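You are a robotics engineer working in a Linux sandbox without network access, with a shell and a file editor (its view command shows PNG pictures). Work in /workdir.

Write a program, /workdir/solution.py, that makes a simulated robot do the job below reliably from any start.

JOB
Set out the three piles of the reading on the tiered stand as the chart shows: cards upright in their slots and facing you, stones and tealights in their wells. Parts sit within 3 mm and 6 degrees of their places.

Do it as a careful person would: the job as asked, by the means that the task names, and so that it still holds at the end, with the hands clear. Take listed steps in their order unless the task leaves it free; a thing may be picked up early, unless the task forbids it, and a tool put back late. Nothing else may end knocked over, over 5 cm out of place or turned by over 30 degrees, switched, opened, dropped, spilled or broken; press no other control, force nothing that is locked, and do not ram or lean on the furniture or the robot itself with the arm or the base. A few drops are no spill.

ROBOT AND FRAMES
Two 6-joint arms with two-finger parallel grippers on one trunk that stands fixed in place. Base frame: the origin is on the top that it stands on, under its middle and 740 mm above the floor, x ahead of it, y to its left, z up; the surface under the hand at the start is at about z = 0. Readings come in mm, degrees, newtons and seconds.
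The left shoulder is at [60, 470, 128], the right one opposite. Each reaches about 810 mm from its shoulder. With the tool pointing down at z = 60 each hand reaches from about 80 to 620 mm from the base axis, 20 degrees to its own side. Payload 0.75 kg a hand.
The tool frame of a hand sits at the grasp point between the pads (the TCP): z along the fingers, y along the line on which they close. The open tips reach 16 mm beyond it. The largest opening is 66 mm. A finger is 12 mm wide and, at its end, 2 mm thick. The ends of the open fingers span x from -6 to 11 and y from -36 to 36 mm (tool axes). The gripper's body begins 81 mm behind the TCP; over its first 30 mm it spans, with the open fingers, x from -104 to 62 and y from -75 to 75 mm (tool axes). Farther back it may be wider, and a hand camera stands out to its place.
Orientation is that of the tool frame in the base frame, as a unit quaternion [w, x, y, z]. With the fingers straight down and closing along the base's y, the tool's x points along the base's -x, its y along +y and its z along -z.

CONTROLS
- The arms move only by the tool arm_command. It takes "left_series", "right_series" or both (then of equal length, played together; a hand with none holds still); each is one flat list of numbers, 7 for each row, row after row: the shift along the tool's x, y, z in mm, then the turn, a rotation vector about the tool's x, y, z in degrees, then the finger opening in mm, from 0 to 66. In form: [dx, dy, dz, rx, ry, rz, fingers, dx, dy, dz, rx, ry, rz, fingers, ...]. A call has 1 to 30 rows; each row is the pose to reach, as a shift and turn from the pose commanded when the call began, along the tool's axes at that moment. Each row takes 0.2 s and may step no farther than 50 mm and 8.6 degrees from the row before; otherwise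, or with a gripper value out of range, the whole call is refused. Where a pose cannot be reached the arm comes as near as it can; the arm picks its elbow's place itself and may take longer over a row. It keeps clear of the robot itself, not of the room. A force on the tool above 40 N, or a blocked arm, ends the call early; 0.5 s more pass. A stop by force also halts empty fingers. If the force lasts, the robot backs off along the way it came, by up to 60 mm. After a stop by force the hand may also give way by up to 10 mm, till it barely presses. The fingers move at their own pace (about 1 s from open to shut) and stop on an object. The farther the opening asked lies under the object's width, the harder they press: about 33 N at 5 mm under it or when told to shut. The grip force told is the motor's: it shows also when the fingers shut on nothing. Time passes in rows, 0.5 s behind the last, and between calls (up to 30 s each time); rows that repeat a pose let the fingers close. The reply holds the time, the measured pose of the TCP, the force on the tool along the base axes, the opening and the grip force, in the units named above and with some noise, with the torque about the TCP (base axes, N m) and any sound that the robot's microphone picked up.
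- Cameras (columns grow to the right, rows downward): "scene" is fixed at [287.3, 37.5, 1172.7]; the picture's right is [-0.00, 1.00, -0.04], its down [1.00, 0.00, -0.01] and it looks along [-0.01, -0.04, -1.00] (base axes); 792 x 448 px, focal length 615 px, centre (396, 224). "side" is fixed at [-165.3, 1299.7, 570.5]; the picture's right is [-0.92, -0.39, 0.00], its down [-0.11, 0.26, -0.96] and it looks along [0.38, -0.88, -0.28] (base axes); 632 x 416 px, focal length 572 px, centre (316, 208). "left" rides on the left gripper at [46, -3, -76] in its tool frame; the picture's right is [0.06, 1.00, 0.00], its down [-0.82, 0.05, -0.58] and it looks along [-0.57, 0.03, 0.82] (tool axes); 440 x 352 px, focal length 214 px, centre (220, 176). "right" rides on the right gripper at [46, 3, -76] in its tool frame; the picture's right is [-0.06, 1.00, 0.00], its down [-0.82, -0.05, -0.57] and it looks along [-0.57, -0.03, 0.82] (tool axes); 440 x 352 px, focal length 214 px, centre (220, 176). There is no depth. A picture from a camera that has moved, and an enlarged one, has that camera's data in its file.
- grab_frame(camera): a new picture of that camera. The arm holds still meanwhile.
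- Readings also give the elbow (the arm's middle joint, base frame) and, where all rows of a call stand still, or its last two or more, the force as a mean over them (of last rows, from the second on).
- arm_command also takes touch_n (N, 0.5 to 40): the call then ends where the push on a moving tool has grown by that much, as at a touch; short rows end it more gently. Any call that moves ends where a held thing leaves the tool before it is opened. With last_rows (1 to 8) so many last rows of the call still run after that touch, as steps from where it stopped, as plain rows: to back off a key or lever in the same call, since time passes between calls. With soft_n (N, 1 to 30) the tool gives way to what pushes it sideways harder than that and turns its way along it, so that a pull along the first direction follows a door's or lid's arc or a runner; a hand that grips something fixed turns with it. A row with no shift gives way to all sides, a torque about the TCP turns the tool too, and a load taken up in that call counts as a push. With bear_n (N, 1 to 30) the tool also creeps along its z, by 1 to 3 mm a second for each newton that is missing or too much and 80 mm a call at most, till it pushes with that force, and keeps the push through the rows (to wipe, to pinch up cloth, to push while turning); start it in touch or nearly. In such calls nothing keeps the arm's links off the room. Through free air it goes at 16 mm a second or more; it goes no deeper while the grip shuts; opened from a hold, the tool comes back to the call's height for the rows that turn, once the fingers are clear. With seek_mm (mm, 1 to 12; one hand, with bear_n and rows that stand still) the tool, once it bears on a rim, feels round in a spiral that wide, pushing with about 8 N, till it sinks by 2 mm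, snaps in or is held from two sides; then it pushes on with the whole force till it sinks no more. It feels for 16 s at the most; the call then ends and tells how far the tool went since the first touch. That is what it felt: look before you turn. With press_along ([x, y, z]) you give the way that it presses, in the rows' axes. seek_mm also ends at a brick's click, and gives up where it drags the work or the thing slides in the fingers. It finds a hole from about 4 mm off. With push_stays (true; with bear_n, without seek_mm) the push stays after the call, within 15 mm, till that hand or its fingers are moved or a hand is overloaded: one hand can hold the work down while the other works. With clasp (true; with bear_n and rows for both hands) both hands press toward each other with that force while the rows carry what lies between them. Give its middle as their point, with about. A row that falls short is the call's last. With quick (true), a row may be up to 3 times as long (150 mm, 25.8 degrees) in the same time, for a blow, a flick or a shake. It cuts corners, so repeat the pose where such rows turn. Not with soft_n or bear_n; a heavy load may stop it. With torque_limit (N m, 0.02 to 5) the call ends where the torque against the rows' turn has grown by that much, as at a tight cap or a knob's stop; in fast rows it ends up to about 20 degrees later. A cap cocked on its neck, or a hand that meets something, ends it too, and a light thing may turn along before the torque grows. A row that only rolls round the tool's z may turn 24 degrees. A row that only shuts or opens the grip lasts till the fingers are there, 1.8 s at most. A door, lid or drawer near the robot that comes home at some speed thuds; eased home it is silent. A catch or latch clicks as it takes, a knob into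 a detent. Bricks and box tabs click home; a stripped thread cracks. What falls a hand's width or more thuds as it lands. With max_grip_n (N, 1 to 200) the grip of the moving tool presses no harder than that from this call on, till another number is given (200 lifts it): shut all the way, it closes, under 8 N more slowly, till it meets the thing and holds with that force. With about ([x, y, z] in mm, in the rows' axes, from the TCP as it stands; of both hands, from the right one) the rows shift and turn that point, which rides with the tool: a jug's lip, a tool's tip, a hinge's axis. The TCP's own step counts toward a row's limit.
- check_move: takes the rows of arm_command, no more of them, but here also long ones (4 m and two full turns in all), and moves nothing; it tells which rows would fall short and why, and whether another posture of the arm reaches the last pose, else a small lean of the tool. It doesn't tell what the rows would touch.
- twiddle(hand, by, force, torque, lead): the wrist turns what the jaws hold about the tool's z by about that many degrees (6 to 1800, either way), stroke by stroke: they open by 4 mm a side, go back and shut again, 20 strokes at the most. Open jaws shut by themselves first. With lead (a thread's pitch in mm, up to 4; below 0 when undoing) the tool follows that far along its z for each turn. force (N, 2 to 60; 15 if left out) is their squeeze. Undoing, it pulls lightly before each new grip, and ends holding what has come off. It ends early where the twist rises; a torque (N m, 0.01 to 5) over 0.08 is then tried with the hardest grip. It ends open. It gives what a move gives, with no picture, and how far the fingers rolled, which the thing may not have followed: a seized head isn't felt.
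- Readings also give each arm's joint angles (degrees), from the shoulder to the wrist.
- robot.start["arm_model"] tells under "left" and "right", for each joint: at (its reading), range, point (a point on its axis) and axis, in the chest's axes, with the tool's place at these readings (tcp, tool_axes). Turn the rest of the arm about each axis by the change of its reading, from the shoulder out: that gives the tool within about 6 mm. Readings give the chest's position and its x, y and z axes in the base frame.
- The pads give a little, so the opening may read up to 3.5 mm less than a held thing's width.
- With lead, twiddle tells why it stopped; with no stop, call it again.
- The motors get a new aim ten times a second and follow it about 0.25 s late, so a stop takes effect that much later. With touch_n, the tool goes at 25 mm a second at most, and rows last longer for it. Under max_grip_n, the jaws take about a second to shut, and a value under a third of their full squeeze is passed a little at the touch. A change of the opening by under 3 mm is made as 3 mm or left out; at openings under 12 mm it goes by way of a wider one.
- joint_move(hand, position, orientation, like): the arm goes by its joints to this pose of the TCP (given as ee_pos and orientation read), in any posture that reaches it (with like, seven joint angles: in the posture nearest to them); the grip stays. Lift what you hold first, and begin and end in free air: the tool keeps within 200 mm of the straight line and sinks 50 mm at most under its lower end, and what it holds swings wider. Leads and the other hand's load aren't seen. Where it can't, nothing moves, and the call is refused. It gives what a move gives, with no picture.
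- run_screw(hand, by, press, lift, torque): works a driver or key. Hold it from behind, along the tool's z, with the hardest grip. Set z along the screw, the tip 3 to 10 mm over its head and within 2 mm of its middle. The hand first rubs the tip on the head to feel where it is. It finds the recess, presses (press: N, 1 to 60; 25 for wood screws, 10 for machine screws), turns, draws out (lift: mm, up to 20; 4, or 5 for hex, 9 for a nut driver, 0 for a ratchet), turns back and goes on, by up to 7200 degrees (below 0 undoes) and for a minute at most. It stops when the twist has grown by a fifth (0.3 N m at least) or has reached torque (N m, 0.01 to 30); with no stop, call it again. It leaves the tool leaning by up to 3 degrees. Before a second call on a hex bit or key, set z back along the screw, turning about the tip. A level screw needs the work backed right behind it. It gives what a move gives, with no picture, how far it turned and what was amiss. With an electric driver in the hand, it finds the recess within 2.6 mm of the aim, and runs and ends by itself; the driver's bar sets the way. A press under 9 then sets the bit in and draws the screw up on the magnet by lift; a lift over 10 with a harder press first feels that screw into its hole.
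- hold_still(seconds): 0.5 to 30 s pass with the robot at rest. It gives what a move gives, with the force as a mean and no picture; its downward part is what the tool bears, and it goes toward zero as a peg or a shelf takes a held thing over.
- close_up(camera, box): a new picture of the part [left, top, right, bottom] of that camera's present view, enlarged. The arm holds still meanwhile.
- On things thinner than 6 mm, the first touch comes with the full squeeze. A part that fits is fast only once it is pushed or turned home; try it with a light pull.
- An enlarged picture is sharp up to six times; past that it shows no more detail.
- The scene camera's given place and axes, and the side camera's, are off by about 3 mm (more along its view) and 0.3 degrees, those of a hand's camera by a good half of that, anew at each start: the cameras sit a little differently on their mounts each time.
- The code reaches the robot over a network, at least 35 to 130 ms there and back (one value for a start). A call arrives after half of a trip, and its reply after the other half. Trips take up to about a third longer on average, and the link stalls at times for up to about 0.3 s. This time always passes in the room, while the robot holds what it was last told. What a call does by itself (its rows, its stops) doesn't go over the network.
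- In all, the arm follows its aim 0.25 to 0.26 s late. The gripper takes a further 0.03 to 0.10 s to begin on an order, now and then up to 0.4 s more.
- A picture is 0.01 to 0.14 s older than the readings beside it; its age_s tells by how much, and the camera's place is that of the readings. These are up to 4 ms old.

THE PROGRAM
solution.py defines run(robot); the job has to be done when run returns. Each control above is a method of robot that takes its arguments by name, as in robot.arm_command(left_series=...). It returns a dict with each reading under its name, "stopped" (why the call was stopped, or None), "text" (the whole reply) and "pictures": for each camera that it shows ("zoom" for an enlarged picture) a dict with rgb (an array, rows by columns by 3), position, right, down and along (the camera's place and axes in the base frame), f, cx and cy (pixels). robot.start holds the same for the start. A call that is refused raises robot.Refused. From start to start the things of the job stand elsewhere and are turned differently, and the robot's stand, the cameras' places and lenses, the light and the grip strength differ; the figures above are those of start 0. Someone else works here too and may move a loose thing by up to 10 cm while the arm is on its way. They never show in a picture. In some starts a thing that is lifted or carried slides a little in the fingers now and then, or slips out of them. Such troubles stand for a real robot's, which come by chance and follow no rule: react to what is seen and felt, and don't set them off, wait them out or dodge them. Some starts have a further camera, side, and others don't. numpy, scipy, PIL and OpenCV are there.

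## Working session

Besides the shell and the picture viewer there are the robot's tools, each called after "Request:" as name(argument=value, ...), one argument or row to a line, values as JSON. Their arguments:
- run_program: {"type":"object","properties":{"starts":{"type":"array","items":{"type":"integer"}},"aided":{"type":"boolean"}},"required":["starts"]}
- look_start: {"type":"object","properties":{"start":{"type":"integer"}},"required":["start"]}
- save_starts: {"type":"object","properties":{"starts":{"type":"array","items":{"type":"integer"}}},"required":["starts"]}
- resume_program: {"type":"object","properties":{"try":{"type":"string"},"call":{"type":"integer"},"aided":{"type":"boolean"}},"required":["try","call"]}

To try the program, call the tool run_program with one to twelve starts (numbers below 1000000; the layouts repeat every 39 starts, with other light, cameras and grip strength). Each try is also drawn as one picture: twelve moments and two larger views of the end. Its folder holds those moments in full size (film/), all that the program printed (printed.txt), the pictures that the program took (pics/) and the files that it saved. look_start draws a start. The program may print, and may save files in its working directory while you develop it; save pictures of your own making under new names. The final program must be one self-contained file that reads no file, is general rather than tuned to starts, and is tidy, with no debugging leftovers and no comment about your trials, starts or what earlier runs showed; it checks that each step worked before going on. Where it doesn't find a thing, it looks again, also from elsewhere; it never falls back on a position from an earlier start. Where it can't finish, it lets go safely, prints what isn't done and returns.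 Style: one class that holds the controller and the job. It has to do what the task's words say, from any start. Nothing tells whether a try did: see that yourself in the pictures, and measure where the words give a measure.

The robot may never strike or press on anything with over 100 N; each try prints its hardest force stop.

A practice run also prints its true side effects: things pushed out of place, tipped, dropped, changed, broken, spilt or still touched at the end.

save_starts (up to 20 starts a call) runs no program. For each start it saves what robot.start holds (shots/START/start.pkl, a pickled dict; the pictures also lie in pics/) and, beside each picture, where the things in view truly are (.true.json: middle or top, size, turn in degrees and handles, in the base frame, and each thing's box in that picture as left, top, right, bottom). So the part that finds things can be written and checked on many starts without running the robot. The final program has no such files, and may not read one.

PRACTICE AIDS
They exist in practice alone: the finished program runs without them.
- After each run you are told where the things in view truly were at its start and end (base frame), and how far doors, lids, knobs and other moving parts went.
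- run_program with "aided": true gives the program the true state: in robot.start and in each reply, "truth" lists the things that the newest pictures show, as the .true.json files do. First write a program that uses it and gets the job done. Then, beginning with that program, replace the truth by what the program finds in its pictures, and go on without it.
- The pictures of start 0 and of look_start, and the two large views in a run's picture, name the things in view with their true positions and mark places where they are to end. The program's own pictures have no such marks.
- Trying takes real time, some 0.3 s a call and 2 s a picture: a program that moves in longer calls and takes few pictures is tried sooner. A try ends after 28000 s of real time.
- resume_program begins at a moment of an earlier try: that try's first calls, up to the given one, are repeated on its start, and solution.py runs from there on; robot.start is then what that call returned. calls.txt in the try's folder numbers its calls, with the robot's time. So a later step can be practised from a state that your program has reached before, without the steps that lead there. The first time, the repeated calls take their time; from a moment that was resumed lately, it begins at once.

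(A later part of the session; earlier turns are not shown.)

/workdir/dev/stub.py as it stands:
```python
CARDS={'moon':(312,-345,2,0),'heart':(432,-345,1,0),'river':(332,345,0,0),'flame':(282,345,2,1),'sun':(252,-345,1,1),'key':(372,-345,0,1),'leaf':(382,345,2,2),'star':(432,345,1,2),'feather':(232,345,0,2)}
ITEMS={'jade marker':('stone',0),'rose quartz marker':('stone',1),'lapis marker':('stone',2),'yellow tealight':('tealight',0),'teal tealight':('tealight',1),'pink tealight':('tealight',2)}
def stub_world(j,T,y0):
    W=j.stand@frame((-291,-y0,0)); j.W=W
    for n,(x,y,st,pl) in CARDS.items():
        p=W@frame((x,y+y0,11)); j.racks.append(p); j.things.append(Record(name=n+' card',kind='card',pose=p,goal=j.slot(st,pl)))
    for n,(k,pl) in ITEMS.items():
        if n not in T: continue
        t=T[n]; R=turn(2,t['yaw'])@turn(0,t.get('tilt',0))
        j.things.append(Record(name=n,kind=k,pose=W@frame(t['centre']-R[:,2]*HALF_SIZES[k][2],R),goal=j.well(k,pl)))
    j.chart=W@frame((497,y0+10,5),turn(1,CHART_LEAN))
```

```bash
cd /workdir && cat src/c_find.py src/d_motion.py
```

```text
# --------------------------------------------------------------------------
# The chart and the cards

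def oblong_edges(y, z, half_width, half_height, inward, step=8.0, tone=BRIGHTNESS):
    """An oblong in the plane x = 0, darker inside (inward 1) or outside (-1)."""
    corners = [(0, y + a * half_width, z + b * half_height)
               for a, b in ((-1, -1), (1, -1), (1, 1), (-1, 1))]
    sides = zip(corners, corners[1:] + corners[:1])
    return [edge(a, b, inward * unit((0, y, z) - np.add(a, b) / 2), tone, step)
            for a, b in sides]


def chart_edges():
    edges = oblong_edges(0, CHART_HEIGHT / 2, CHART_WIDTH / 2, CHART_HEIGHT / 2, -1)
    del edges[2]
    for y in CHART_COLUMNS:
        for z in CHART_ROWS:
            edges += oblong_edges(y, z, *THUMBNAIL_SIZE[1:] / 2, 1)
    return np.vstack(edges)


def find_chart(view, stand):
    """The pose of the chart, which leans somewhere behind the stand."""
    edges, best = chart_edges(), (-np.inf, None)
    for y in range(-160, 161, 40):
        for yaw in range(-12, 13, 2):
            pose = stand @ frame((225, y, 5), turn(2, yaw) @ turn(1, CHART_LEAN))
            score, shift = best_shift(view, moved_edges(pose, edges), (), 24)
            if score > best[0]:
                middle = place(pose, (0, 0, CHART_ROWS[0]))
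                moved = on_level(view, project(view, middle) + shift, middle[2])
                best = score, shifted(pose, moved - middle)
    return fit_edges([view], edges, best[1], (8, 8, 8, 1, 1, 2), (4, 3, 2, 2), tolerance=1.0)


def face_grid(ys, zs):
    """Points of the plane x = 0, laid out as a picture that is seen from the front."""
    y, z = np.meshgrid(ys, zs)
    return np.dstack([0 * y, y, z])


def face_points():
    """One point for each square millimetre of a card's face."""
    return face_grid(CARD_WIDTH / 2 - 0.5 - np.arange(CARD_WIDTH),
                     CARD_HEIGHT - 0.5 - np.arange(CARD_HEIGHT))


def thumbnail_points(chart, step, pile):
    shares = (face_points() - CARD_HEIGHT / 2 * UP) / (1, CARD_WIDTH, CARD_HEIGHT)
    return place(chart, shares * THUMBNAIL_SIZE + (0, CHART_COLUMNS[pile], CHART_ROWS[step]))


def colour_tones(rgb):
    """Logarithmic brightness, redness and blueness."""
    red, green, blue = np.moveaxis(np.log(np.maximum(rgb, 0) + 4), -1, 0)
    return np.stack([(red + green + blue) / 3, red - green, blue - green], axis=-1)


def colours_at(view, points):
    return sample(view.rgb, project(view, points)[None])[0]


def hue(colours):
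    """The typical redness and blueness of some colours."""
    return np.median(colour_tones(colours), axis=0)[1:]


def face_edges(face):
    """An edge model of the picture on a card, without the card's own outline."""
    tone = cv2.GaussianBlur(np.log(np.maximum(face.mean(2), 0) + 8), (0, 0), 0.8)
    slope = np.dstack([cv2.Sobel(tone, -1, 1, 0), cv2.Sobel(tone, -1, 0, 1)]) / 8
    strength, uphill = np.linalg.norm(slope, axis=2), unit(slope)
    pixels = np.dstack(np.meshgrid(np.arange(CARD_WIDTH), np.arange(CARD_HEIGHT)))
    before, after = (sample(strength, pixels + k * uphill) for k in (-1, 1))
    crest = (strength > np.maximum(before, after)) & (strength > 0.025)
    offset = (before - after) / np.minimum(2 * (before + after - 2 * strength), -1e-9)
    downhill = np.dstack([0 * strength, uphill])
    middle = CARD_HEIGHT / 2 * UP
    points = (face_points() - offset[..., None] * downhill - middle) * PRINT_SCALE + middle
    points[..., 0] = -HALF_SIZES["card"][0]
    edges = []
    for top in range(3, int(CARD_HEIGHT) - 7, 5):
        for left in range(3, int(CARD_WIDTH) - 7, 5):
            cell = (strength * crest)[top:top + 5, left:left + 5]
            at = tuple(np.unravel_index(cell.argmax(), cell.shape) + np.array([top, left]))
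            if cell.any():
                edges.append([*points[at], *np.cross((1, 0, 0), downhill[at]), *downhill[at],
                              BRIGHTNESS])
    return np.array(edges)


def find_faces(view, faces, middle):
    """Likeness and pose of the best match for each face among the cards that stand in
    holders about a middle pose.  Only their heads show."""
    def shrunk(rgb):
        return cv2.GaussianBlur(colour_tones(rgb), (0, 0), 1.0)[::2, ::2].astype(np.float32)

    heads = [shrunk(face[1:38]) for face in faces]
    grid = face_grid(np.arange(180, -180, -1.0), np.arange(16, -54, -1.0))
    found = [(-1.0, None)] * len(faces)
    for yaw in range(-12, 13, 4):
        for x in range(-160, 181, 20):
            plane = middle @ frame((x, 0, RACK_FLOOR + CARD_HEIGHT), turn(2, yaw))
            points = place(plane, grid)
            picture = shrunk(sample(view.rgb, project(view, points)))
            for i, head in enumerate(heads):
                _, score, _, (u, v) = cv2.minMaxLoc(
                    cv2.matchTemplate(picture, head, cv2.TM_CCOEFF_NORMED))
                match = points[2 * v, 2 * u + int(CARD_WIDTH / 2)]
                if score > found[i][0] and in_picture(view, match):
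                    top = on_level(view, project(view, match), plane[2, 3] - 1.5)
                    found[i] = score, frame(top - (CARD_HEIGHT - 1.5) * UP, plane[:3, :3])
    return found


# --------------------------------------------------------------------------
# The stones and the tealights

def middle_of(kind, pose):
    return place(pose, HALF_SIZES[kind][2] * UP)


def pose_about(kind, middle, axis=UP):
    """The pose, with a level y axis, of a thing with this middle and axis."""
    axes = turn(2, np.degrees(np.arctan2(axis[1], axis[0]))) @ turn(1, angle_between(axis, UP))
    return frame(middle - HALF_SIZES[kind][2] * axes[:, 2], axes)


def squared(kind, inside):
    """A thing's pose in the tool's frame once the pads have centred and aligned it."""
    axes = inside[:3, :3]
    if kind == "card":
        axes = swing(axes[:, 0], axes[:, 0] * [0, 1, 0]) @ axes
    else:
        axes = swing(axes[:, 2], axes[:, 2] * [1, 0, 1]) @ axes
    waist = GRIP_HEIGHT[kind] * UP
    return frame(place(inside, waist) * [1, 0, 1] - axes @ waist, axes)


def box_corners(middle, half):
    return middle + np.multiply(half, 2.0 * np.indices((2, 2, 2)).reshape(3, -1).T - 1)


def ring_points(kind):
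    around = turn(2, np.arange(0, 360, 6))[:, :, 0]
    return np.vstack([radius * around + z * UP for radius, z in PROFILES[kind]])


def outline_edges(kind, tone, view, pose):
    """The edge model of a round thing's outline in a view."""
    points = ring_points(kind)
    pixels = project(view, place(pose, points)).astype(np.float32)
    hull = cv2.convexHull(pixels, returnPoints=False).ravel()
    hull = np.r_[hull, hull[0]]
    length = np.r_[0, np.linalg.norm(np.diff(pixels[hull], axis=0), axis=1).cumsum()]
    even = np.linspace(0, length[-1], 60, endpoint=False)

    def spaced(along):
        return np.transpose([np.interp(along % length[-1], length, c) for c in points[hull].T])

    here, step = spaced(even), length[-1] / 200
    return np.c_[here, unit(spaced(even + step) - spaced(even - step)),
                 unit(here - here.mean(0)), np.full(len(here), tone)]


def paint(mask, view, points, value):
    """Fill what the hull of these points covers in a view."""
    depth = (points - view.pose[:3, 3]) @ view.pose[:3, 2] - 10
    front, back = depth > 0, depth <= 0
    if not front.any():
        return mask
    share = depth[front, None] / (depth[front, None] - depth[back])
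    cuts = points[front, None] + share[..., None] * (points[back] - points[front, None])
    pixels = project(view, np.vstack([points[front], cuts.reshape(-1, 3)]))
    return cv2.fillConvexPoly(mask, cv2.convexHull(pixels.round().astype(np.int32)), value)


def colour_classes(view, grey, covers):
    """For each pixel, the number of the nearest colour in the palette; -1 where covered."""
    view.colours = colour_tones(view.rgb) - np.r_[0, grey].astype(np.float32)
    palette = np.float32([*PART_COLOURS.values(), *OTHER_COLOURS])
    chroma = cv2.GaussianBlur(view.colours[..., 1:], (0, 0), 0.8)
    classes = np.linalg.norm(chroma[:, :, None] - palette, axis=-1).argmin(-1).astype(np.int16)
    for points in covers:
        paint(classes, view, points, -1)
    return classes


def coloured_like(view, part):
    return view.classes == list(PART_COLOURS).index((part.colour, part.kind))


def find_blobs(view, part, supports):
    """Patches of a part's colour and size, the likeliest first."""
    mask = cv2.morphologyEx(np.uint8(coloured_like(view, part)), cv2.MORPH_OPEN, np.ones((2, 2)))
    mask = cv2.morphologyEx(mask, cv2.MORPH_CLOSE, np.ones((5, 5)))
    count, labels, stats, centres = cv2.connectedComponentsWithStats(mask)
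    eye, blobs = view.pose[:3, 3], []
    for i in 1 + np.flatnonzero(stats[1:, 4] > 30):
        line = eye + np.arange(40.0, 1700, 2)[:, None] * rays(view, centres[i])
        gaps = clearance(np.c_[line, np.zeros(len(line))][:, None], supports)
        point = line[max(0, np.argmax(gaps < 0) - 10)]
        area = stats[i, 4] * ((point - eye) @ view.pose[:3, 2] / view.f) ** 2 / 900
        spread = np.linalg.eigvalsh(np.cov(np.nonzero(labels == i)))
        fullness = stats[i, 4] / (4 * np.pi * spread[1])
        if gaps.min() < 0 and 0.2 < area < 2.2 and fullness > 0.25:
            blobs.append(Record(point=point, view=view, pixel=centres[i],
                                colour=np.median(view.colours[labels == i], axis=0),
                                flaw=abs(np.log(area)) + 2 * max(0, 0.6 - fullness)))
    return sorted(blobs, key=lambda blob: blob.flaw)


def set_likeness(view, colour):
    view.tones[..., LIKENESS] = -np.linalg.norm((view.colours - colour) * [0.3, 1, 1], axis=-1)


def crossing(blobs):
    """The point nearest to the lines of sight of some blobs."""
    normal, pull = 1e-3 * np.eye(3), 1e-3 * blobs[0].point
    for blob in blobs:
        ray = rays(blob.view, blob.pixel)
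        across = np.eye(3) - np.outer(ray, ray)
        normal, pull = normal + across, pull + across @ blob.view.pose[:3, 3]
    return np.linalg.solve(normal, pull)


def fit_outline(kind, views, pose, spread, solids, reach, aim=1e-3):
    """Lay a round thing's outline on some views, from up to reach off.  The rim of a stone
    mirrors what is around it, so its own colour only leads the way."""
    scale = views[0].f / np.linalg.norm(middle_of(kind, pose) - views[0].pose[:3, 3])
    radii, tolerance = np.maximum(2, scale * np.geomspace(reach, 1.6, 5)), max(0.8, 0.55 * scale)
    fit = fit_edges(views, partial(outline_edges, kind, LIKENESS), pose, spread, radii, solids,
                    tolerance, aim)
    if kind == "stone":
        fit = fit_edges(views, partial(outline_edges, kind, CONTRAST), pose, spread, radii[-2:],
                        solids, 1.4 * tolerance, aim, fit.pose)
    return fit


def fit_part(kind, blobs, solids):
    """The pose of a round thing, standing or lying, from its blobs in several views."""
    for blob in blobs:
        set_likeness(blob.view, blob.colour)
    views, point = [blob.view for blob in blobs], crossing(blobs)
    axes = [UP, *(turn(2, np.arange(0, 360, 45)) @ (1, 0, 0 if kind == "stone" else 0.8))]
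    fits = []
    for axis in axes:
        start = pose_about(kind, point, axis)
        start = shifted(start, point - place(start, ring_points(kind).mean(0) * 0.9))
        fits.append(fit_outline(kind, views, start, (8, 8, 8, 25, 25, 1), solids, 7.0, 0.25))
    return max(fits, key=lambda fit: fit.count + 3 * fit.pose[2, 2])

# --------------------------------------------------------------------------
# The controller and the job

# What is unknown about an arm, and by how much: joint offsets, shoulder place,
# camera mount (shift, turn) and how the joints give under their load.
UNKNOWNS = np.r_[1.5, 1.5, 1.5, 3, 3, 3, 8, 8, 4, 1.5, 1.5, 1.5, 0.2, 0.2, 0.2,
                 0.01, 0.35, 0.3, 0.2, 0.2, 0.01]
# Lines of sight of a hand's camera, in tool axes: over the open fingers, and between them.
SIGHTS = unit([(-0.16, 0.0, 1.0), (-0.36, 0.0, 1.0)])
# Seen from aslant, a card seems this much nearer along its width than it is.
SIDE_VIEW_BIAS = 0.8
# Rough mm of hand travel for a degree of each joint.
TRAVEL = np.array([8.0, 8.0, 6.0, 4.0, 4.0, 3.0])
# Handling: the middle of the pads in the tool's frame, where they take a thing,
# how far the fingers open beyond it, and how high it is lifted.
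PAD, FINGERTIP = np.array([1.0, 0.0, 8.0]), 16.0
GRIP_HEIGHT = {"card": CARD_HEIGHT - 14, "stone": 21.0, "tealight": 15.0}
OPEN_WIDTHS = {"card": 16.0, "stone": 44.0, "tealight": 54.0}
LET_GO_WIDTHS = {"card": 18.0, "stone": 40.0, "tealight": 50.0}
PICK_RISE, PUT_RISE = 45.0, 28.0
# Where else to try, ahead and to the left, when a thing comes down on the rim of its place.
SEARCH = [(0, 0), (0, 0), (2, 0), (-2, 0), (0, 2.5), (0, -2.5), (2, 3), (-2, -3), (2, -3), (-2, 3),
          (3.5, 0), (-3.5, 0)]
# Seconds within which a card that is not quite plumb sinks into a plain lean.
SETTLING_TIME = 210.0
# What it costs, in the planner's units, to set a thing down on the way.
STOPOVER_COST = 7.0


class Reading:
    """Drives both arms and lays out the reading."""

    def __init__(self, robot):
        self.robot = robot
        self.arms = [self.new_arm(name, side) for name, side in (("left", 1), ("right", -1))]
        self.stand = self.mat = self.chart = self.scene_pose = None
        self.things, self.racks, self.greys = [], [], {}
        self.surveyed = False
        self.random = np.random.default_rng(0)
        self.take(robot.start)
        for arm in self.arms:
            arm.mount = invert(arm.read) @ given_pose(robot.start["pictures"][arm.name])
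            arm.asked = min(max(arm.width, 0.0), WIDEST)

    def new_arm(self, name, side):
        start = self.robot.start
        shoulder = np.add(start["chest position"], start["arm_model"][name]["point"][1])
        return Record(name=name, side=side, base=shoulder, shoulder=shoulder, held=None,
                      error=np.zeros(len(UNKNOWNS)), sightings=[], command=None,
                      goal=None, lean=np.zeros(6), adrift=True)

    def other(self, arm):
        return self.arms[arm is self.arms[0]]

    # ---- readings

    def take(self, reply):
        """Keep the readings of a reply."""
        self.time = reply["t"]
        for arm in self.arms:
            if arm.name + "_ee_pos" in reply:
                w, x, y, z = reply[arm.name + "_orientation"]
                arm.read = frame(reply[arm.name + "_ee_pos"],
                                 Rotation.from_quat([x, y, z, w]).as_matrix())
                arm.joints = reply[arm.name + "_joint angles"]
                arm.width, arm.squeeze = reply[arm.name + "_width"], reply[arm.name + "_grip_force"]
            self.correct(arm)
        return reply

    def correct(self, arm):
        """Work out an arm's true angles and tool pose from its readings."""
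        arm.read_q = inverse(arm.base, arm.read)
        arm.shoulder = arm.base + arm.error[6:9]
        arm.q = arm.read_q + self.offsets(arm.error, arm.read_q)
        arm.tool = forward(arm.shoulder, arm.q)

    @staticmethod
    def offsets(error, q):
        return error[:6] + error[15:] * joint_loads(q)

    def camera_pose(self, arm, error, read_q):
        tool = forward(arm.base + error[6:9], read_q + self.offsets(error, read_q))
        return tool @ nudged(arm.mount, error[9:15])

    # ---- the room

    def hand_balls(self, arm, width=None):
        balls = gripper_balls(arm.width if width is None else width, 6.0)
        if arm.held is None:
            return balls
        load = thing_balls(arm.held.kind)
        return np.vstack([balls, np.c_[place(invert(arm.grip), load[:, :3]), load[:, 3]]])

    def balls_now(self, arm):
        return arm_balls(arm.shoulder, arm.q[None], self.hand_balls(arm))[0]

    def furniture(self):
        """The solids that block a view."""
        solids = stand_solids(self.stand) if self.stand is not None else []
        if self.chart is not None:
            half = CHART_WIDTH / 2 + 2
            solids.append(solid(self.chart, (0, -half, -12), (12, half, CHART_HEIGHT + 2)))
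        return solids + [solid(rack, (-10, -57, -10), (10, 57, RACK_DEPTH)) for rack in self.racks]

    def loose(self, skip=()):
        carried = [arm.held for arm in self.arms]
        return [thing_solid(thing.kind, thing.pose,
                            0.0 if thing.exact or thing.kind == "card" else 5.0)
                for thing in self.things
                if thing.pose is not None and not any(thing is s for s in (*skip, *carried))]

    def blockers(self, skip=()):
        return self.furniture() + self.loose(skip)

    def ground(self):
        """The table and the mat on it."""
        solids = [solid(frame(), (-400, -900, -99), (900, 900, 0))]
        if self.mat is not None:
            solids.append(solid(self.mat, (MAT_FRONT, -MAT_HALF_WIDTH, -9),
                                (MAT_BACK, MAT_HALF_WIDTH, MAT_TOP)))
        return solids

    def obstacles(self, skip=()):
        world = frame()
        solids = [solid(world, (-52, -52, 0), (52, 52, 1200), True),
                  solid(world, (-400, -52, 0), (0, 52, 1200)),
                  solid(world, (725, -900, 0), (900, 900, 1200)),
                  solid(world, (-400, -900, 0), (900, -620, 1200)),
                  solid(world, (-400, 790, 0), (900, 900, 1200))]
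        solids += [solid(frame(arm.shoulder * [1, 1, 0]), (-r, -r, 0), (r, r, top), True)
                   for arm in self.arms for r, top in ((112, 22), (62, 170))]
        return solids + self.ground() + self.blockers(skip) + self.unexplored(skip)

    def unexplored(self, wanted):
        """Room that counts as filled: the table's far ends, unless a wanted thing lies
        there, and wherever the chart and the cards may be while they are not yet found."""
        solids = []
        if self.chart is None:
            solids.append(solid(frame((490, 0, 0), turn(1, 25.0)), (0, -420, 0), (99, 420, 320)))
        if not self.surveyed:
            return solids + [solid(frame(), (150, -560, 0), (520, 560, 160))]
        for side in (-1, 1):
            end = solid(self.mat @ frame((160, side * 660, 0)), (-160, -140, 0), (160, 140, 72))
            spots = [[(*thing.pose[:3, 3], 30)] for thing in wanted if thing.pose is not None]
            if not spots or clearance(np.array(spots), [end]).min() > 0:
                solids.append(end)
        return solids

    def gaps(self, arm, q, hand_balls, solids):
        """An arm's clearance from the solids and the other arm, at each row of angles."""
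        balls = arm_balls(arm.shoulder, np.atleast_2d(q), hand_balls)
        return np.minimum(clearance(balls[:, :-3], solids),
                          ball_clearance(balls, self.balls_now(self.other(arm))) - 8)

    # ---- moving

    def anchor(self, arm, rise=0.0):
        """Make the commanded pose known by naming one outright."""
        arm.adrift = False
        self.assume_command(arm)
        for lift in (rise, 0.0):
            pose = shifted(arm.command, lift * UP)
            x, y, z, w = Rotation.from_matrix(pose[:3, :3]).as_quat().tolist()
            try:
                self.take(self.robot.joint_move(hand=arm.name, position=pose[:3, 3].tolist(),
                                                orientation=[w, x, y, z], like=arm.joints))
            except self.robot.Refused:
                continue
            arm.command, arm.goal = pose, arm.q
            return

    def assume_command(self, arm):
        arm.command = forward(arm.base, arm.read_q - droop(arm.q))
        arm.goal, arm.lean = arm.q, np.zeros(6)

    def send(self, arm, poses, widths=None):
        """Command some poses in one call."""
        rows = [[*difference(arm.command, pose), width]
                for pose, width in zip(poses, widths or [arm.asked] * len(poses))]
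        reply = self.take(self.robot.arm_command(
            **{arm.name + "_series": np.round(rows, 4).ravel().tolist()}))
        arm.command = poses[-1]
        if reply["stopped"]:
            for each in self.arms:
                self.assume_command(each)
                each.adrift = True
            raise Trouble(f"the {arm.name} arm was {reply['stopped']}")

    def play(self, arm, path, width=None):
        """Run through rows of true angles, leading each joint by its droop and friction."""
        if arm.adrift:
            self.anchor(arm)
        arm.asked = arm.asked if width is None else float(width)
        poses = [arm.command]
        for q in path:
            arm.lean = np.clip(0.5 * arm.lean + (q - arm.goal) / 0.08, -1, 1)
            arm.goal = q
            pose = forward(arm.base, q - self.offsets(arm.error, q - arm.error[:6]) - droop(q)
                           + friction(q) * arm.lean)
            step = difference(poses[-1], pose)
            parts = int(max(np.linalg.norm(step[:3]) / 49, np.linalg.norm(step[3:]) / 8.4)) + 1
            poses += [nudged(poses[-1], step * i / parts) for i in range(1, parts)] + [pose]
        for first in range(1, len(poses), 30):
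            self.send(arm, poses[first:first + 30])

    @staticmethod
    def eased(length, pace):
        """Shares of a way for each row, starting and ending slowly."""
        rows = int(np.ceil(np.pi / 2 * length / pace)) + 1
        return (1 - np.cos(np.pi * np.arange(1, rows + 1) / rows)) / 2

    def route(self, arm, target, width, margin=14.0):
        """Way points in joint space that keep clear of everything."""
        hand, solids = self.hand_balls(arm, max(width, arm.width)), self.obstacles()
        ends = np.array([arm.q, target])
        nodes = [ends]
        tools = forward(arm.shoulder, ends)
        nodes += [inverse(arm.shoulder, shifted(tools, rise * UP)) for rise in (35, 80, 140)]
        blend = self.random.uniform(-0.1, 1.1, (90, 1))
        nodes.append(ends[0] + blend * (ends[1] - ends[0]) + [0, -12, 0, 0, 0, 0]
                     + self.random.normal(size=(90, 6)) * [12, 14, 18, 10, 10, 10])
        nodes = np.vstack(nodes)
        usable = in_range(nodes) & (self.gaps(arm, nodes, hand, solids) > margin)
        usable[:2] = True
        nodes = nodes[usable]
        end_gaps = self.gaps(arm, ends, hand, solids)
        lengths = np.linalg.norm((nodes[:, None] - nodes) * TRAVEL, axis=-1)
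        costs, checked = lengths + 120, np.zeros(lengths.shape, bool)
        for _ in range(250):
            _, before = dijkstra(costs, indices=1, return_predecessors=True)
            if before[0] < 0:
                break
            way = [0]
            while way[-1] != 1:
                way.append(before[way[-1]])
            for i, j in zip(way, way[1:]):
                if checked[i, j]:
                    continue
                q = np.linspace(nodes[i], nodes[j], int(lengths[i, j] / 14) + 2)
                away = np.linalg.norm((q[:, None] - ends) * TRAVEL, axis=-1)
                wanted = np.minimum(margin, (end_gaps - 2 + 0.1 * away).min(1))
                if (self.gaps(arm, q, hand, solids) < wanted).any():
                    costs[i, j] = costs[j, i] = 0
                    break
                checked[i, j] = checked[j, i] = True
            else:
                return nodes[way]
        if margin > 8:
            return self.route(arm, target, width, margin - 3)
        raise Trouble(f"the {arm.name} arm finds no free way")

    def travel(self, arm, target, width=None):
        """Go through free air to these joint angles."""
        width = arm.asked if width is None else width
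        way, path = self.route(arm, target, width), []
        for a, b in zip(way, way[1:]):
            poses = forward(arm.shoulder, np.linspace(a, b, 6))
            steps = np.array([difference(*pair) for pair in zip(poses, poses[1:])])
            length = max(np.linalg.norm(steps[:, :3], axis=1).sum(),
                         5.5 * np.linalg.norm(steps[:, 3:], axis=1).sum())
            path += list(a + self.eased(length, 44)[:, None] * (b - a))
        self.play(arm, path, width)
        if np.linalg.norm((arm.q - target) * TRAVEL) > 12:
            self.anchor(arm)
            self.play(arm, np.linspace(arm.q, target, 4)[1:])

    def line(self, arm, start, end, pace):
        """Rows of joint angles for a straight way between two tool poses."""
        step = difference(start, end)
        length = max(np.linalg.norm(step[:3]), 3 * np.linalg.norm(step[3:]))
        return inverse(arm.shoulder, np.array([nudged(start, share * step)
                                               for share in self.eased(length, pace)]))

    def glide(self, arm, pose, pace=14.0, width=None):
        """Go straight to a tool pose."""
        self.play(arm, self.line(arm, forward(arm.shoulder, arm.goal), pose, pace), width)

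    def shift(self, arm, step, aside=0.0):
        """Go straight on by a step from where the tool is, keeping its trim."""
        path = self.line(arm, arm.tool, shifted(arm.tool, step), 5.0)
        self.play(arm, path + arm.goal - arm.q + aside)

    @staticmethod
    def wrist_step(arm, pose, point, within):
        """A step of the joints that brings a point of the tool's frame plumb over where it is
        in that tool pose, or None if it is there.  The big joints stick and jump, so this is
        left to the wrist."""
        def misses(q):
            tool = forward(arm.shoulder, q)
            return np.r_[(place(tool, point) - place(pose, point))[:2] / within,
                         rotation_vector(tool[:3, :3] @ pose[:3, :3].T)[2] / 1.2]

        miss = misses(arm.q)
        if np.linalg.norm(miss) < 1:
            return None
        slopes = np.transpose([misses(arm.q + d) - miss for d in 0.01 * np.eye(6)[3:]]) / 0.01
        step = np.linalg.solve(slopes.T @ slopes + 0.05 * np.eye(3), -slopes.T @ miss)
        return np.r_[0, 0, 0, np.clip(0.7 * step, -2, 2)]

    def trim(self, arm, pose, point, within=0.8):
        """Bring a point of the tool's frame plumb over where it is in that tool pose."""
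        arm.goal = np.r_[arm.q[:3], arm.goal[3:]]
        for attempt in range(5):
            step = self.wrist_step(arm, pose, point, within * (1 + 0.15 * attempt))
            if step is None:
                break
            self.play(arm, [arm.goal + step])

    def set_fingers(self, arm, *widths):
        """Move the fingers to each of these openings in turn."""
        if arm.adrift:
            self.anchor(arm)
        arm.asked = widths[-1]
        self.send(arm, [arm.command] * (len(widths) + 1), [*widths, arm.asked])

    def relax(self, arm):
        """Stop pressing on whatever the hand touches."""
        arm.goal, arm.lean = arm.q, np.zeros(6)
        self.play(arm, [arm.goal])

    def park(self, arm):
        rest = np.array([-8.0 * arm.side, -28, 105, 0, 100, -8.0 * arm.side])
        if np.abs(arm.q - rest).max() > 6:
            self.travel(arm, rest)
```

```bash
cd /workdir && cat src/e_look.py; cat dev/off.py dev/ed.py dev/lg.py
```

```text
    # ---- looking

    def view(self, picture, arm):
        pose = self.camera_pose(arm, arm.error, arm.read_q) if arm else self.scene_pose
        balls = [arm_balls(a.shoulder, a.q[None], gripper_balls(a.width))[0] for a in self.arms]
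        view = make_view(picture, given_pose(picture) if pose is None else pose, np.vstack(balls))
        view.camera = arm.name if arm else "scene"
        return view

    def look(self, arm=None):
        """A picture from an arm's camera, or else from the scene camera."""
        camera = arm.name if arm else "scene"
        return self.view(self.robot.grab_frame(camera=camera)["pictures"][camera], arm)

    def zoom(self, arm, points, most=6.0):
        """An enlarged picture of the part of a camera's view that holds these points."""
        camera = arm.name if arm else "scene"
        whole = self.view(self.robot.start["pictures"][camera], arm)
        pixels = np.clip(project(whole, np.asarray(points, float)), 0, whole.size)
        scale = np.clip((np.ptp(pixels, axis=0) / whole.size).max(), 1 / most, 1)
        size = np.ceil(scale * whole.size / 2) * 2
        corner = np.clip((pixels.min(0) + pixels.max(0) - size) // 2, 0, whole.size - size)
        box = np.r_[corner, corner + size].astype(int).tolist()
        view = self.view(self.robot.close_up(camera=camera, box=box)["pictures"]["zoom"], arm)
        view.zoom = view.f / whole.f
        return view

    def vantage(self, arm, points, wishes, distances, yaws=range(-180, 180, 30), skip=()):
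        """Joint angles from which the camera has these points in plain view, or None.

        wishes are directions to look in and distances how far off, the best first.
        """
        points = np.atleast_2d(points)
        rank, distance, yaw, aim = [a.ravel() for a in np.meshgrid(
            range(len(wishes)), np.array(distances, float), yaws, range(len(SIGHTS)))]
        sight = unit(wishes)[rank]
        axes = pointing_down(yaw)
        axes = swing((axes @ SIGHTS[aim, :, None])[..., 0], sight) @ axes
        eyes = (points.min(0) + points.max(0)) / 2 - distance[:, None] * sight
        tools = frame(eyes - axes @ arm.mount[:3, 3], axes)
        q = inverse(arm.shoulder, tools)
        cost = (np.minimum(0.4 * rank, 0.8 + 0.1 * rank) + np.abs(distance - distances[0]) / 80
                + np.linalg.norm((q - arm.q) * TRAVEL, axis=1) / 700 + 0.3 * aim
                + np.maximum(0, 45 - q[:, 2]) / 30)
        usable = np.flatnonzero(in_range(q))
        if len(usable):
            gaps = self.gaps(arm, q[usable], self.hand_balls(arm, WIDEST), self.obstacles())
            usable = usable[gaps > 16]
        view = self.view(self.robot.start["pictures"][arm.name], arm)
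        blockers, others = self.blockers(skip), self.balls_now(self.other(arm))
        own, best = gripper_balls(WIDEST), (np.inf, None)
        for i in usable[np.argsort(cost[usable])]:
            if cost[i] > best[0]:
                break
            view.pose = tools[i] @ arm.mount
            view.balls = np.vstack([others, np.c_[place(tools[i], own[:, :3]), own[:, 3]]])
            missed = 1 - (seen(view, points, blockers) & in_picture(view, points, 12)).mean()
            if missed < 0.7 and cost[i] + 12 * missed < best[0]:
                best = cost[i] + 12 * missed, q[i]
        return best[1]

    def face(self, arm, points, wishes, distances, **options):
        """Bring an arm's camera to where it sees these points; False if there is no way."""
        q = self.vantage(arm, points, wishes, distances, **options)
        if q is not None:
            self.travel(arm, q, WIDEST)
        return q is not None

    def ahead(self, *directions):
        """Directions of the stand's frame, in the base frame."""
        return np.array(directions, float) @ self.stand[:3, :3].T

    # ---- calibration

    def steady(self, view, doubt=0.25, also=()):
        """Correct a view's camera pose by what it shows of the stand."""
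        fit = resect(view, moved_edges(self.stand, stand_edges()), self.blockers() + list(also),
                     doubt)
        self.fitted("stand", view, None, fit)
        if fit.count >= 12 and fit.share > 0.45:
            view.pose = fit.pose
        return fit

    def sight_stand(self, arm):
        """Find the stand in the arm's picture and refine what is known of the arm."""
        view = self.look(arm)
        fit = self.steady(view, (7.5, 3, 3, 1.5, 1)[min(len(arm.sightings), 4)])
        if fit.count < 50 or fit.share < 0.5:
            return None
        slack = np.diag(np.square([0.2] * 3 + [0.05] * 3))
        spread = np.linalg.inv(fit.information / 2 + 1e-6 * np.eye(6)) + slack
        arm.sightings.append(Record(read_q=arm.read_q, pose=fit.pose,
                                    weight=np.linalg.cholesky(np.linalg.inv(spread)).T))

        def misses(error):
            parts = [s.weight @ difference(s.pose, self.camera_pose(arm, error, s.read_q))
                     for s in arm.sightings]
            return np.concatenate([part / (1 + part @ part / 40) ** 0.25 for part in parts]
                                  + [error / UNKNOWNS])

        before = arm.q
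        arm.error = least_squares(misses, arm.error, x_scale=UNKNOWNS, max_nfev=25).x
        self.correct(arm)
        arm.goal = arm.goal + arm.q - before
        return view

    def calibrate(self, arm):
        """Look at the stand from many postures, to learn where the arm truly is."""
        side, views = arm.side, []
        forth, across = self.ahead((1, 0, 0), (0, -side, 0))
        postures = [((-10, 60), 0.2 * across, 330, 0), ((0, 110), 0.1 * across, 270, -80),
                    ((0, 110), 0.3 * across, 270, 80), ((0, -60), 0.9 * across, 280, 90),
                    ((0, -20), 0.6 * across, 260, -90), ((0, 60), 0.7 * forth, 270, 0),
                    ((-30, 130), -0.3 * forth, 260, -30), ((-20, -90), 1.3 * across, 260, -90)]
        for attempt in range(2):
            for (x, y), slant, distance, yaw in postures:
                wishes = [slant + more * across - UP for more in (0, 0.2, 0.45, 0.8)]
                if self.face(arm, place(self.stand, (x, side * y, 70)), wishes,
                             distance + 25 * attempt + np.array([0, 30, 60]), yaws=[side * yaw]):
                    views.append(self.sight_stand(arm))
            views = [view for view in views if view is not None]
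            if len(views) >= 6:
                break
        if len(views) < 4:
            raise Trouble(f"the {arm.name} camera cannot make out the stand")
        self.learn_grey(views)

    def learn_grey(self, views):
        """Take a camera's colour cast from the grey mat."""
        points = plan_grid(np.arange(-108, 150, 8.0), np.arange(-280, 280, 8.0), MAT_TOP)
        points, solids = place(self.stand, points.reshape(-1, 3)), stand_solids(self.stand)
        points = points[clearance(np.c_[points, np.full(len(points), 6.0)][:, None], solids) > 0]
        self.greys[views[0].camera] = hue(np.vstack(
            [colours_at(view, points)[seen(view, points, solids)] for view in views]))

    # ---- the survey

    def survey(self):
        """Find the stand and the chart, read the chart, and find the cards and parts."""
        for arm in self.arms:
            self.anchor(arm, 30.0)
        for arm in self.arms:
            self.park(arm)
            self.set_fingers(arm, 0.0)
            arm.idle_squeeze = arm.squeeze
            self.set_fingers(arm, WIDEST)
        self.find_furniture()
        for arm in self.arms:
            self.calibrate(arm)
            if not self.things:
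                self.read_chart(arm)
            if self.things:
                self.find_cards(arm, arm.side, 0)
            self.park(arm)
        if not self.things:
            raise Trouble("the chart cannot be read")
        for attempt in range(4):
            for arm in self.arms:
                if self.missing(cards=True):
                    self.find_cards(arm, arm.side if attempt < 3 else -arm.side, attempt)
                    self.park(arm)
        self.surveyed = True
        self.find_parts()

    def missing(self, cards):
        return [thing for thing in self.things
                if thing.pose is None and (thing.kind == "card") == cards]

    def find_furniture(self):
        for attempt in range(3):
            view = self.look()
            stand, fit = find_stand(view)
            view.pose = stand @ invert(fit.pose) @ view.pose
            chart = find_chart(view, stand)
            if fit.share > 0.55 and chart.share > 0.5:
                self.stand = self.mat = stand
                self.chart, self.scene_pose = chart.pose, view.pose
                self.learn_grey([view])
                closer = self.fit_stand()
                if closer is not None:
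                    self.scene_pose = stand @ invert(closer) @ view.pose
                return
            for arm in self.arms:
                self.travel(arm, arm.q + [6 * arm.side, -8, 0, 0, 0, 0])
        raise Trouble("the stand or the chart is not to be seen")

    def fit_stand(self):
        """The stand's pose in an enlarged picture from the scene camera, or None."""
        view = self.zoom(None, place(self.stand, box_corners((0, 0, 50), (112, 192, 0))))
        fit = fit_edges([view], stand_edges(), self.stand, (6, 6, 0.01, 0.01, 0.01, 2),
                        view.zoom * np.array([4, 3, 2, 2]), self.blockers(), 0.7 * view.zoom ** 0.5)
        self.fitted("scene", view, None, fit)
        return fit.pose if fit.count > 120 and fit.share > 0.45 else None

    def follow_stand(self):
        """The stand is loose: see where it is now, with its places and what sits in them."""
        pose = self.fit_stand()
        if pose is None:
            pose, fit = find_stand(self.look())
            if fit.share < 0.6 or fit.count < 150:
                return
        move = pose @ invert(self.stand)
        for thing in self.things:
            thing.goal.pose = move @ thing.goal.pose
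            if thing.pose is not None and self.on_stand(thing.pose[:3, 3]):
                thing.pose = move @ thing.pose
        self.stand = pose

    def read_chart(self, arm):
        """Learn from the chart which card and which parts go where."""
        faces, spots = {}, {}
        for attempt in range(3):
            for piles in ((0, 1, 2),) if attempt == 0 else ((0,), (1,), (2,)):
                if all((step, pile) in faces and (kind, pile) in spots
                       for pile in piles for step in range(3) for kind in WELLS):
                    continue
                ys = [CHART_COLUMNS[pile] + y for pile in piles for y in (24, -24)]
                points = place(self.chart, [(-2, y - 45 * (z < 50), z) for y in ys
                                            for z in (25, 60, 160, 260)])
                wishes = self.ahead(*[(1, -arm.side * k, -0.6 - 0.3 * attempt)
                                      for k in (0.2, 0.4, 0.6, 0.9)])
                if not self.face(arm, points, wishes, (380, 430, 480, 330)):
                    continue
                fit = fit_edges([self.look(arm)], chart_edges(), self.chart, (9, 9, 6, 1, 1, 2),
                                (12, 8, 6, 4, 3, 2), tolerance=1.0)
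                if fit.share > 0.55:
                    self.chart = fit.pose
                    self.read_piles(arm, piles, faces, spots)
        if len(faces) < 9 or len(spots) < 6:
            return
        self.things = [Record(kind="card", name=f"the {STEP_NAMES[step]} card of pile {pile + 1}",
                              face=face, edges=face_edges(face), goal=self.slot(step, pile))
                       for (step, pile), face in faces.items()]
        for kind in WELLS:
            names = [key for key in PART_COLOURS if key[1] == kind]
            unlike = [[np.linalg.norm(spots[kind, pile] - PART_COLOURS[key]) for key in names]
                      for pile in range(3)]
            self.things += [Record(kind=kind, colour=names[i][0], goal=self.well(kind, pile),
                                   name=f"the {names[i][0]} {kind} of pile {pile + 1}")
                            for pile, i in zip(*linear_sum_assignment(unlike))]
        for thing in self.things:
            vars(thing).update(pose=None, exact=False, done=False, plumb=True, let_go=0.0,
                               false_leads=[])

    def read_piles(self, arm, piles, faces, spots):
        """Add the pictures of some piles' cards and the colours of their parts."""
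        views = [self.zoom(arm, place(self.chart, box_corners((0, CHART_COLUMNS[pile] - 22, z),
                                                              (0, 50, half))))
                 for pile in piles for z, half in ((72, 53), (191, 69))]
        fit = max((fit_edges(views, chart_edges(), self.chart, (4, 4, 4, 0.3, 0.2, 0.2),
                             (8, 5, 4, 3), (), 1.2, start=nudged(self.chart, [0, y, z, 0, 0, 0]))
                   for y, z in product((-3, 0, 3), range(-6, 7, 2))), key=lambda fit: fit.count)
        for view, pile in product(views, piles if fit.share > 0.6 else ()):
            for step in range(3):
                points = thumbnail_points(fit.pose, step, pile)
                if seen(view, points[::14, ::12].reshape(-1, 3)).all():
                    faces.setdefault((step, pile), sample(view.rgb, project(view, points)))
            for kind, (across, up) in CHART_SPOTS.items():
                y = CHART_COLUMNS[pile]
                ring = place(fit.pose, turn(0, np.arange(0, 360, 30))[:, :, 1] * 6
                             + (0, y + across, up))
                paper = place(fit.pose, [(0, y - 29 + k, up) for k in (-2, 0, 2)])
                if seen(view, np.vstack([ring, paper])).all():
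                    spots[kind, pile] = hue(colours_at(view, ring)) - hue(colours_at(view, paper))

    def find_cards(self, arm, side, attempt):
        """Look for the missing cards in the holders on one side of the stand."""
        middle = self.stand @ frame(((35, -30, 90, 35)[attempt], side * 345, 0))
        points = place(middle, box_corners((0, 0, 135), (115, 55, 18)))
        slants = (0.3, 0.5, 0, -0.3, 0.8) if side == arm.side else (1.0, 1.3, 1.6)
        wishes = self.ahead(*[(1, side * k, -1.3) for k in slants])
        if not self.face(arm, points, wishes, (330, 370, 290, 410, 460)):
            return
        view, cards = self.zoom(arm, points, 1.3), self.missing(cards=True)
        found = find_faces(view, [card.face for card in cards], middle)
        for (score, pose), card in sorted(zip(found, cards), key=lambda pair: -pair[0][0]):
            others = [other.pose for other in self.things if other.pose is not None]
            if score > 0.72 and all(np.linalg.norm((other - pose)[:3, 3] * [1, 0.2, 1]) > 14
                                    for other in others):
                card.pose = pose
        poses = [None if card.pose is None else
                 self.fit_card(view, card, card.pose, (5, 5, 0.5, 0.2, 0.7, 3), 4) for card in cards]
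        for card, pose in zip(cards, poses):
            card.pose, card.exact = pose, pose is not None
            if card.exact:
                self.racks.append(frame(pose[:3, 3], turn(2, heading(pose))))

    def fit_card(self, view, card, pose, spread, reach=8, leans=(0,)):
        """The pose of a card in a view, or None; it is within about spread of this pose."""
        solids, fits = self.blockers([card]), []
        depth = (middle_of("card", pose) - view.pose[:3, 3]) @ view.pose[:3, 2]
        for lean in leans:
            start = nudged(pose, [0, 0, 0, 0, lean, 0])
            _, shift = best_shift(view, moved_edges(start, card.edges), solids, reach)
            fits.append(fit_edges([view], card.edges, pose, spread, (5, 4, 3, 2, 2), solids, 0.9,
                                  start=shifted(start, view.pose[:3, :2] @ shift * depth / view.f)))
        fit = max(fits, key=lambda fit: fit.count)
        self.fitted("card", view, card, fit)
        return fit.pose if fit.share > 0.5 and fit.count >= 20 else None

    def fitted(self, *what):
        pass

    def see_card(self, arm, card):
        """Measure how a card stands where it was last known, from where the arm's camera is."""
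        view = self.look(arm)
        seat, slack = frame(card.pose[:3, 3], turn(2, heading(card.pose))), 3.0
        for step, pile in product(range(3), range(3)):
            slot = self.slot(step, pile).pose
            if np.linalg.norm((seat - slot)[:2, 3]) < 10:
                seat, slack = slot, 0.5
        pose = self.fit_card(view, card, seat, (3, 4, 4, 3, 4, 2), 8, (-4.5, 0, 4.5))
        if pose is not None and abs(pose[2, 3] - seat[2, 3]) < 6 and abs(pose[2, 1]) < 0.04:
            pose = self.fit_card(view, card, seat, (slack, 1.5, 0.5, 0.1, 4, 0.7), 6,
                                 [difference(seat, pose)[4]])
        card.exact = pose is not None
        card.pose = pose if card.exact else card.pose

    def measure_card(self, arm, card):
        """Look at the head of a standing card from close by."""
        points = place(card.pose, [(-3, y, z) for y in (-40, 0, 40) for z in (95, 118, 140)])
        for downs, distances in (((1.4, 2.0, 1.0), (210, 250, 300)), ((0.8, 1.1), (280, 330, 240))):
            wishes = self.ahead(*[(1, -arm.side * across, -down) for down in downs
                                  for across in (0, 0.5, -0.5, 1.0)])
            if self.face(arm, points, wishes, distances, skip=[card]):
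                self.see_card(arm, card)
            if card.exact:
                return
        raise Trouble(f"{card.name} is not where it was")

    # ---- finding the stones and the tealights

    def classify(self, view):
        if not hasattr(view, "classes"):
            covers = [place(card.pose, box_corners((0, 0, 80), (3, 52, 66)))
                      for card in self.things if card.kind == "card" and card.pose is not None]
            covers.append(place(self.chart, box_corners((0, 0, 162), (1, 214, 144))))
            view.classes = colour_classes(view, self.greys[view.camera], covers)

    def blobs(self, view, part):
        self.classify(view)
        return [blob for blob in find_blobs(view, part, self.ground() + stand_solids(self.stand))
                if all(np.linalg.norm(blob.point - lead) > 20 for lead in part.false_leads)]

    def spot_parts(self, view):
        """Give a rough place to each part that is missing or has been moved."""
        for part in self.things:
            if part.kind == "card" or any(part is arm.held for arm in self.arms):
                continue
            blobs = self.blobs(view, part)
            if part.pose is not None:
                middle = middle_of(part.kind, part.pose)
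                if any(np.linalg.norm(project(view, middle) - blob.pixel) * np.linalg.norm(
                        middle - view.pose[:3, 3]) / view.f < 12 for blob in blobs):
                    continue
                gone = seen(view, box_corners(middle + 6 * UP, 6), self.blockers([part])).all()
                blobs = [blob for blob in blobs if gone and blob.flaw < 0.8
                         and np.linalg.norm(blob.point - middle) < 150]
            if blobs and blobs[0].flaw < 1.2:
                part.pose = pose_about(part.kind, blobs[0].point)
                part.exact = part.done = False

    def find_parts(self):
        """Look over the table, from above and then by hand, till no part is missing."""
        self.spot_parts(self.look())
        tour = [(190, 120), (60, 245), (220, 320), (-130, 200), (60, 470), (-150, 30), (170, -20),
                (-60, 450)]
        for (x, y), arm in product(tour, self.arms):
            if not self.missing(cards=False):
                break
            self.park(self.other(arm))
            wishes = self.ahead(*[(a, -arm.side * b, -1) for a, b in
                                  ((0, 0), (0.25, 0), (0, 0.3), (0.3, 0.4), (0.5, 0), (0, 0.8))])
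            if self.face(arm, place(self.stand, box_corners((x, arm.side * y, 20), (60, 60, 0))),
                         wishes, (330, 290, 380)):
                self.spot_parts(self.look(arm))

    def close_views(self, arm, part):
        """Two enlarged views of a part and its neighbours, from well apart."""
        views = []
        for _ in range(3):
            middle = middle_of(part.kind, part.pose)
            wishes = [-UP] + [slant * axes[:, 0] - UP for slant in (0.35, 0.7, 1.1)
                              for axes in turn(2, np.arange(0, 360, 45))]
            wishes = [wish for wish in wishes
                      if all(angle_between(wish, middle - view.pose[:3, 3]) > 30 for view in views)]
            if len(views) == 2 or not self.face(arm, box_corners(middle + 4 * UP, 9), wishes,
                                                (200, 240, 290), skip=[part]):
                break
            view = self.zoom(arm, box_corners(middle, (50, 50, 10)), 2.3)
            if self.on_stand(middle):
                self.steady(view, 0.4)
            self.spot_parts(view)
            if self.blob_at(view, part, part.pose) is None:
                self.spot_parts(self.look(arm))
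            else:
                views.append(view)
        return views

    def blob_at(self, view, part, pose):
        """The blob in a view that stands for a part at about this pose."""
        middle = middle_of(part.kind, pose)
        pixel, size = project(view, middle), np.linalg.norm(middle - view.pose[:3, 3]) / view.f
        return next((blob for blob in self.blobs(view, part)
                     if np.linalg.norm(blob.pixel - pixel) * size < 25), None)

    def measure_part(self, part):
        """Find a part's exact pose from close by, and its neighbours' too."""
        middle = middle_of(part.kind, part.pose)
        for arm in sorted(self.arms, key=lambda arm: np.linalg.norm(arm.shoulder - middle)):
            self.park(self.other(arm))
            views = self.close_views(arm, part)
            for other in self.things:
                if other.kind != "card" and other.pose is not None and (
                        other is part or not other.exact):
                    blobs = [self.blob_at(view, other, other.pose) for view in views]
                    blobs = [blob for blob in blobs if blob is not None]
                    if len(blobs) == 2 or (blobs and other is part):
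                        fit = fit_part(other.kind, blobs, self.blockers([other]))
                        self.fitted("part", blobs[0].view, other, fit)
                        least = 0.55 if other is part else 0.8
                        if fit.share > least and fit.count >= 48 * least * len(blobs):
                            other.pose, other.exact = self.settled(other, fit.pose, blobs), True
            if part.exact:
                return
            if views:
                part.false_leads.append(middle_of(part.kind, part.pose))
                break
        part.pose = None
        raise Trouble(f"{part.name} is not where it seemed to be")

    def settled(self, part, pose, blobs):
        """A measured pose, set true on the table or the mat where it nearly is."""
        middle, axis = middle_of(part.kind, pose), pose[:3, 2]
        if self.on_stand(middle):
            return pose
        if angle_between(axis, UP) < 8:
            axis, height = UP, HALF_SIZES[part.kind][2]
        elif part.kind == "stone" and abs(axis[2]) < 0.1:
            axis, height = axis * [1, 1, 0], HALF_SIZES[part.kind][0]
        else:
            return pose
        x, y, z = place(invert(self.mat), middle)
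        inside = min(x - MAT_FRONT, MAT_BACK - x, MAT_HALF_WIDTH - abs(y))
        level = MAT_TOP * (inside + z - height > MAT_TOP / 2)
        if z - height > level + 6:
            return pose
        resting = pose_about(part.kind, np.r_[middle[:2], level + height], axis)
        upward = np.abs(resting[2, :3])
        return fit_outline(part.kind, [blob.view for blob in blobs], resting,
                           np.r_[6 * (1 - upward), 4 * upward] + 0.02, self.blockers([part]),
                           4.5, 0.25).pose

    def on_stand(self, point):
        x, y, _ = place(invert(self.stand), point)
        return STAND_FRONT < x < STAND_BACK and abs(y) < STAND_HALF_WIDTH

import sys,pickle,time,glob; sys.path.insert(0,'/workdir/dev')
exec(''.join(open(f).read() for f in sorted(glob.glob('/workdir/src/[a-z]_*.py'))));exec(open('/workdir/dev/stub.py').read())
from tru import truth
from lg import *
np.set_printoptions(suppress=True,precision=2,linewidth=200)
def offline(s):
    j=Reading(Record(start=pickle.load(open(f'/workdir/shots/{s}/start.pkl','rb'))));T=truth(s);y0=T['leaf card']['centre'][1]-345
    j.stand=j.mat=frame((291,y0,0));stub_world(j,T,y0);j.surveyed=True
    for t in j.things: t.exact=True;t.done=False;t.false_leads=[]
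    for a in j.arms: a.q=np.array([-8.0*a.side,-28,105,0,100,-8.0*a.side]);a.goal=a.q;a.tool=forward(a.shoulder,a.q)
    return j
def at(D,n):
    """the controller's state at picture n, and that view"""
    j=Reading(Record(start=D['start']));l=D['log'][n];j.mat=D['stand'];j.stand=l.get('stand',j.mat);j.chart=l['chart'];j.racks=l['racks'];j.greys=D.get('greys',{});j.scene_pose=D.get('scene_pose');j.surveyed=True
    j.things=[]
    for t,u in zip(l['things'],D['things']):
        r=Record(**{**u,**t});r.goal=Record(**u['goal']);r.false_leads=[];j.things.append(r)
    for a,x in zip(j.arms,l['arms']):
        a.error=x['error'];a.read=forward(a.base,x['read_q']);a.width=x['width'];j.correct(a);a.goal=a.q;a.grip=x['grip'];a.held=next((t for t in j.things if t.name==x['held']),None)
    v=make_view(l['pic'],l['pose'],l['balls'].astype(float));v.camera=l['camera'];v.tag=l['tag'];v.l=l;v.truth=l.get('truth');v.zoom=v.f/D['start']['pictures'][v.camera]['f']
    return j,v
def euler(p): return Rotation.from_matrix(p[:3,:3]).as_euler('ZYX',degrees=True)
def draw(v,P,col=(255,0,0),im=None):
    im=np.clip(v.rgb*1.3,0,255).astype(np.uint8) if im is None else im
    for p in project(v,P): cv2.circle(im,tuple(np.clip(p*4,-9999,9999).round().astype(int).tolist()),3,col,-1,shift=2)
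    return im
exec(open('/workdir/dev/dbg.py').read().split('class Debug')[0])
np.set_printoptions(suppress=True,precision=2,linewidth=200)
A='/workdir/src/a_geom.py';B='/workdir/src/b_edges.py';C='/workdir/src/c_find.py';D='/workdir/src/d_motion.py';E='/workdir/src/e_look.py';F='/workdir/src/f_handle.py';G='/workdir/src/g_job.py';DBG='/workdir/dev/dbg.py'
def sub(f,a,b):
    s=open(f).read(); assert s.count(a)==1,(f,a,s.count(a)); open(f,'w').write(s.replace(a,b))
def between(f,a,b,new):
    s=open(f).read(); assert s.count(a)==1,(f,a,s.count(a)); i=s.index(a); j=len(s) if b is None else s.index(b,i+1); open(f,'w').write(s[:i]+new+s[j:])
import pickle,numpy as np,cv2,glob
def load(run):
    D=pickle.load(open(glob.glob(f'/workdir/runs/{run}*/log.pkl')[0] if not glob.glob(f'/workdir/runs/{run}/log.pkl') else f'/workdir/runs/{run}/log.pkl','rb'))
    for l in D['log']:
        if l['pic']['rgb'].ndim<3: l['pic']['rgb']=cv2.imdecode(l['pic']['rgb'],1)
    return D
def tile(ims,name,cols=4,size=(440,352)):
    ims=[cv2.resize(np.clip(i,0,255).astype(np.uint8),size,interpolation=cv2.INTER_AREA) if size else np.clip(i,0,255).astype(np.uint8) for i in ims]
    while len(ims)%cols: ims.append(ims[0]*0)
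    cv2.imwrite('/workdir/view/'+name,np.vstack([np.hstack(ims[i:i+cols]) for i in range(0,len(ims),cols)])[...,::-1])
def label(im,t): return cv2.putText(np.ascontiguousarray(np.clip(im,0,255).astype(np.uint8)),t,(4,14),0,.45,(255,255,0),1)
def mont(L,idx,name,cols=4,size=(440,352)):
    tile([label(cv2.resize(L[i]['pic']['rgb'],(440,352)),f"{i} {L[i]['tag']} {L[i]['camera']}") for i in idx],name,cols,size)
if __name__=='__main__':
    import sys
    L=load(sys.argv[1])['log']; idx=eval('['+sys.argv[2]+']'); idx=[j for i in idx for j in (i if isinstance(i,range) else [i])]
    c=min(len(idx),int(sys.argv[3]) if len(sys.argv)>3 else 4); mont(L,idx,'m.png',c,(440,352) if c<4 else (330,264))
```

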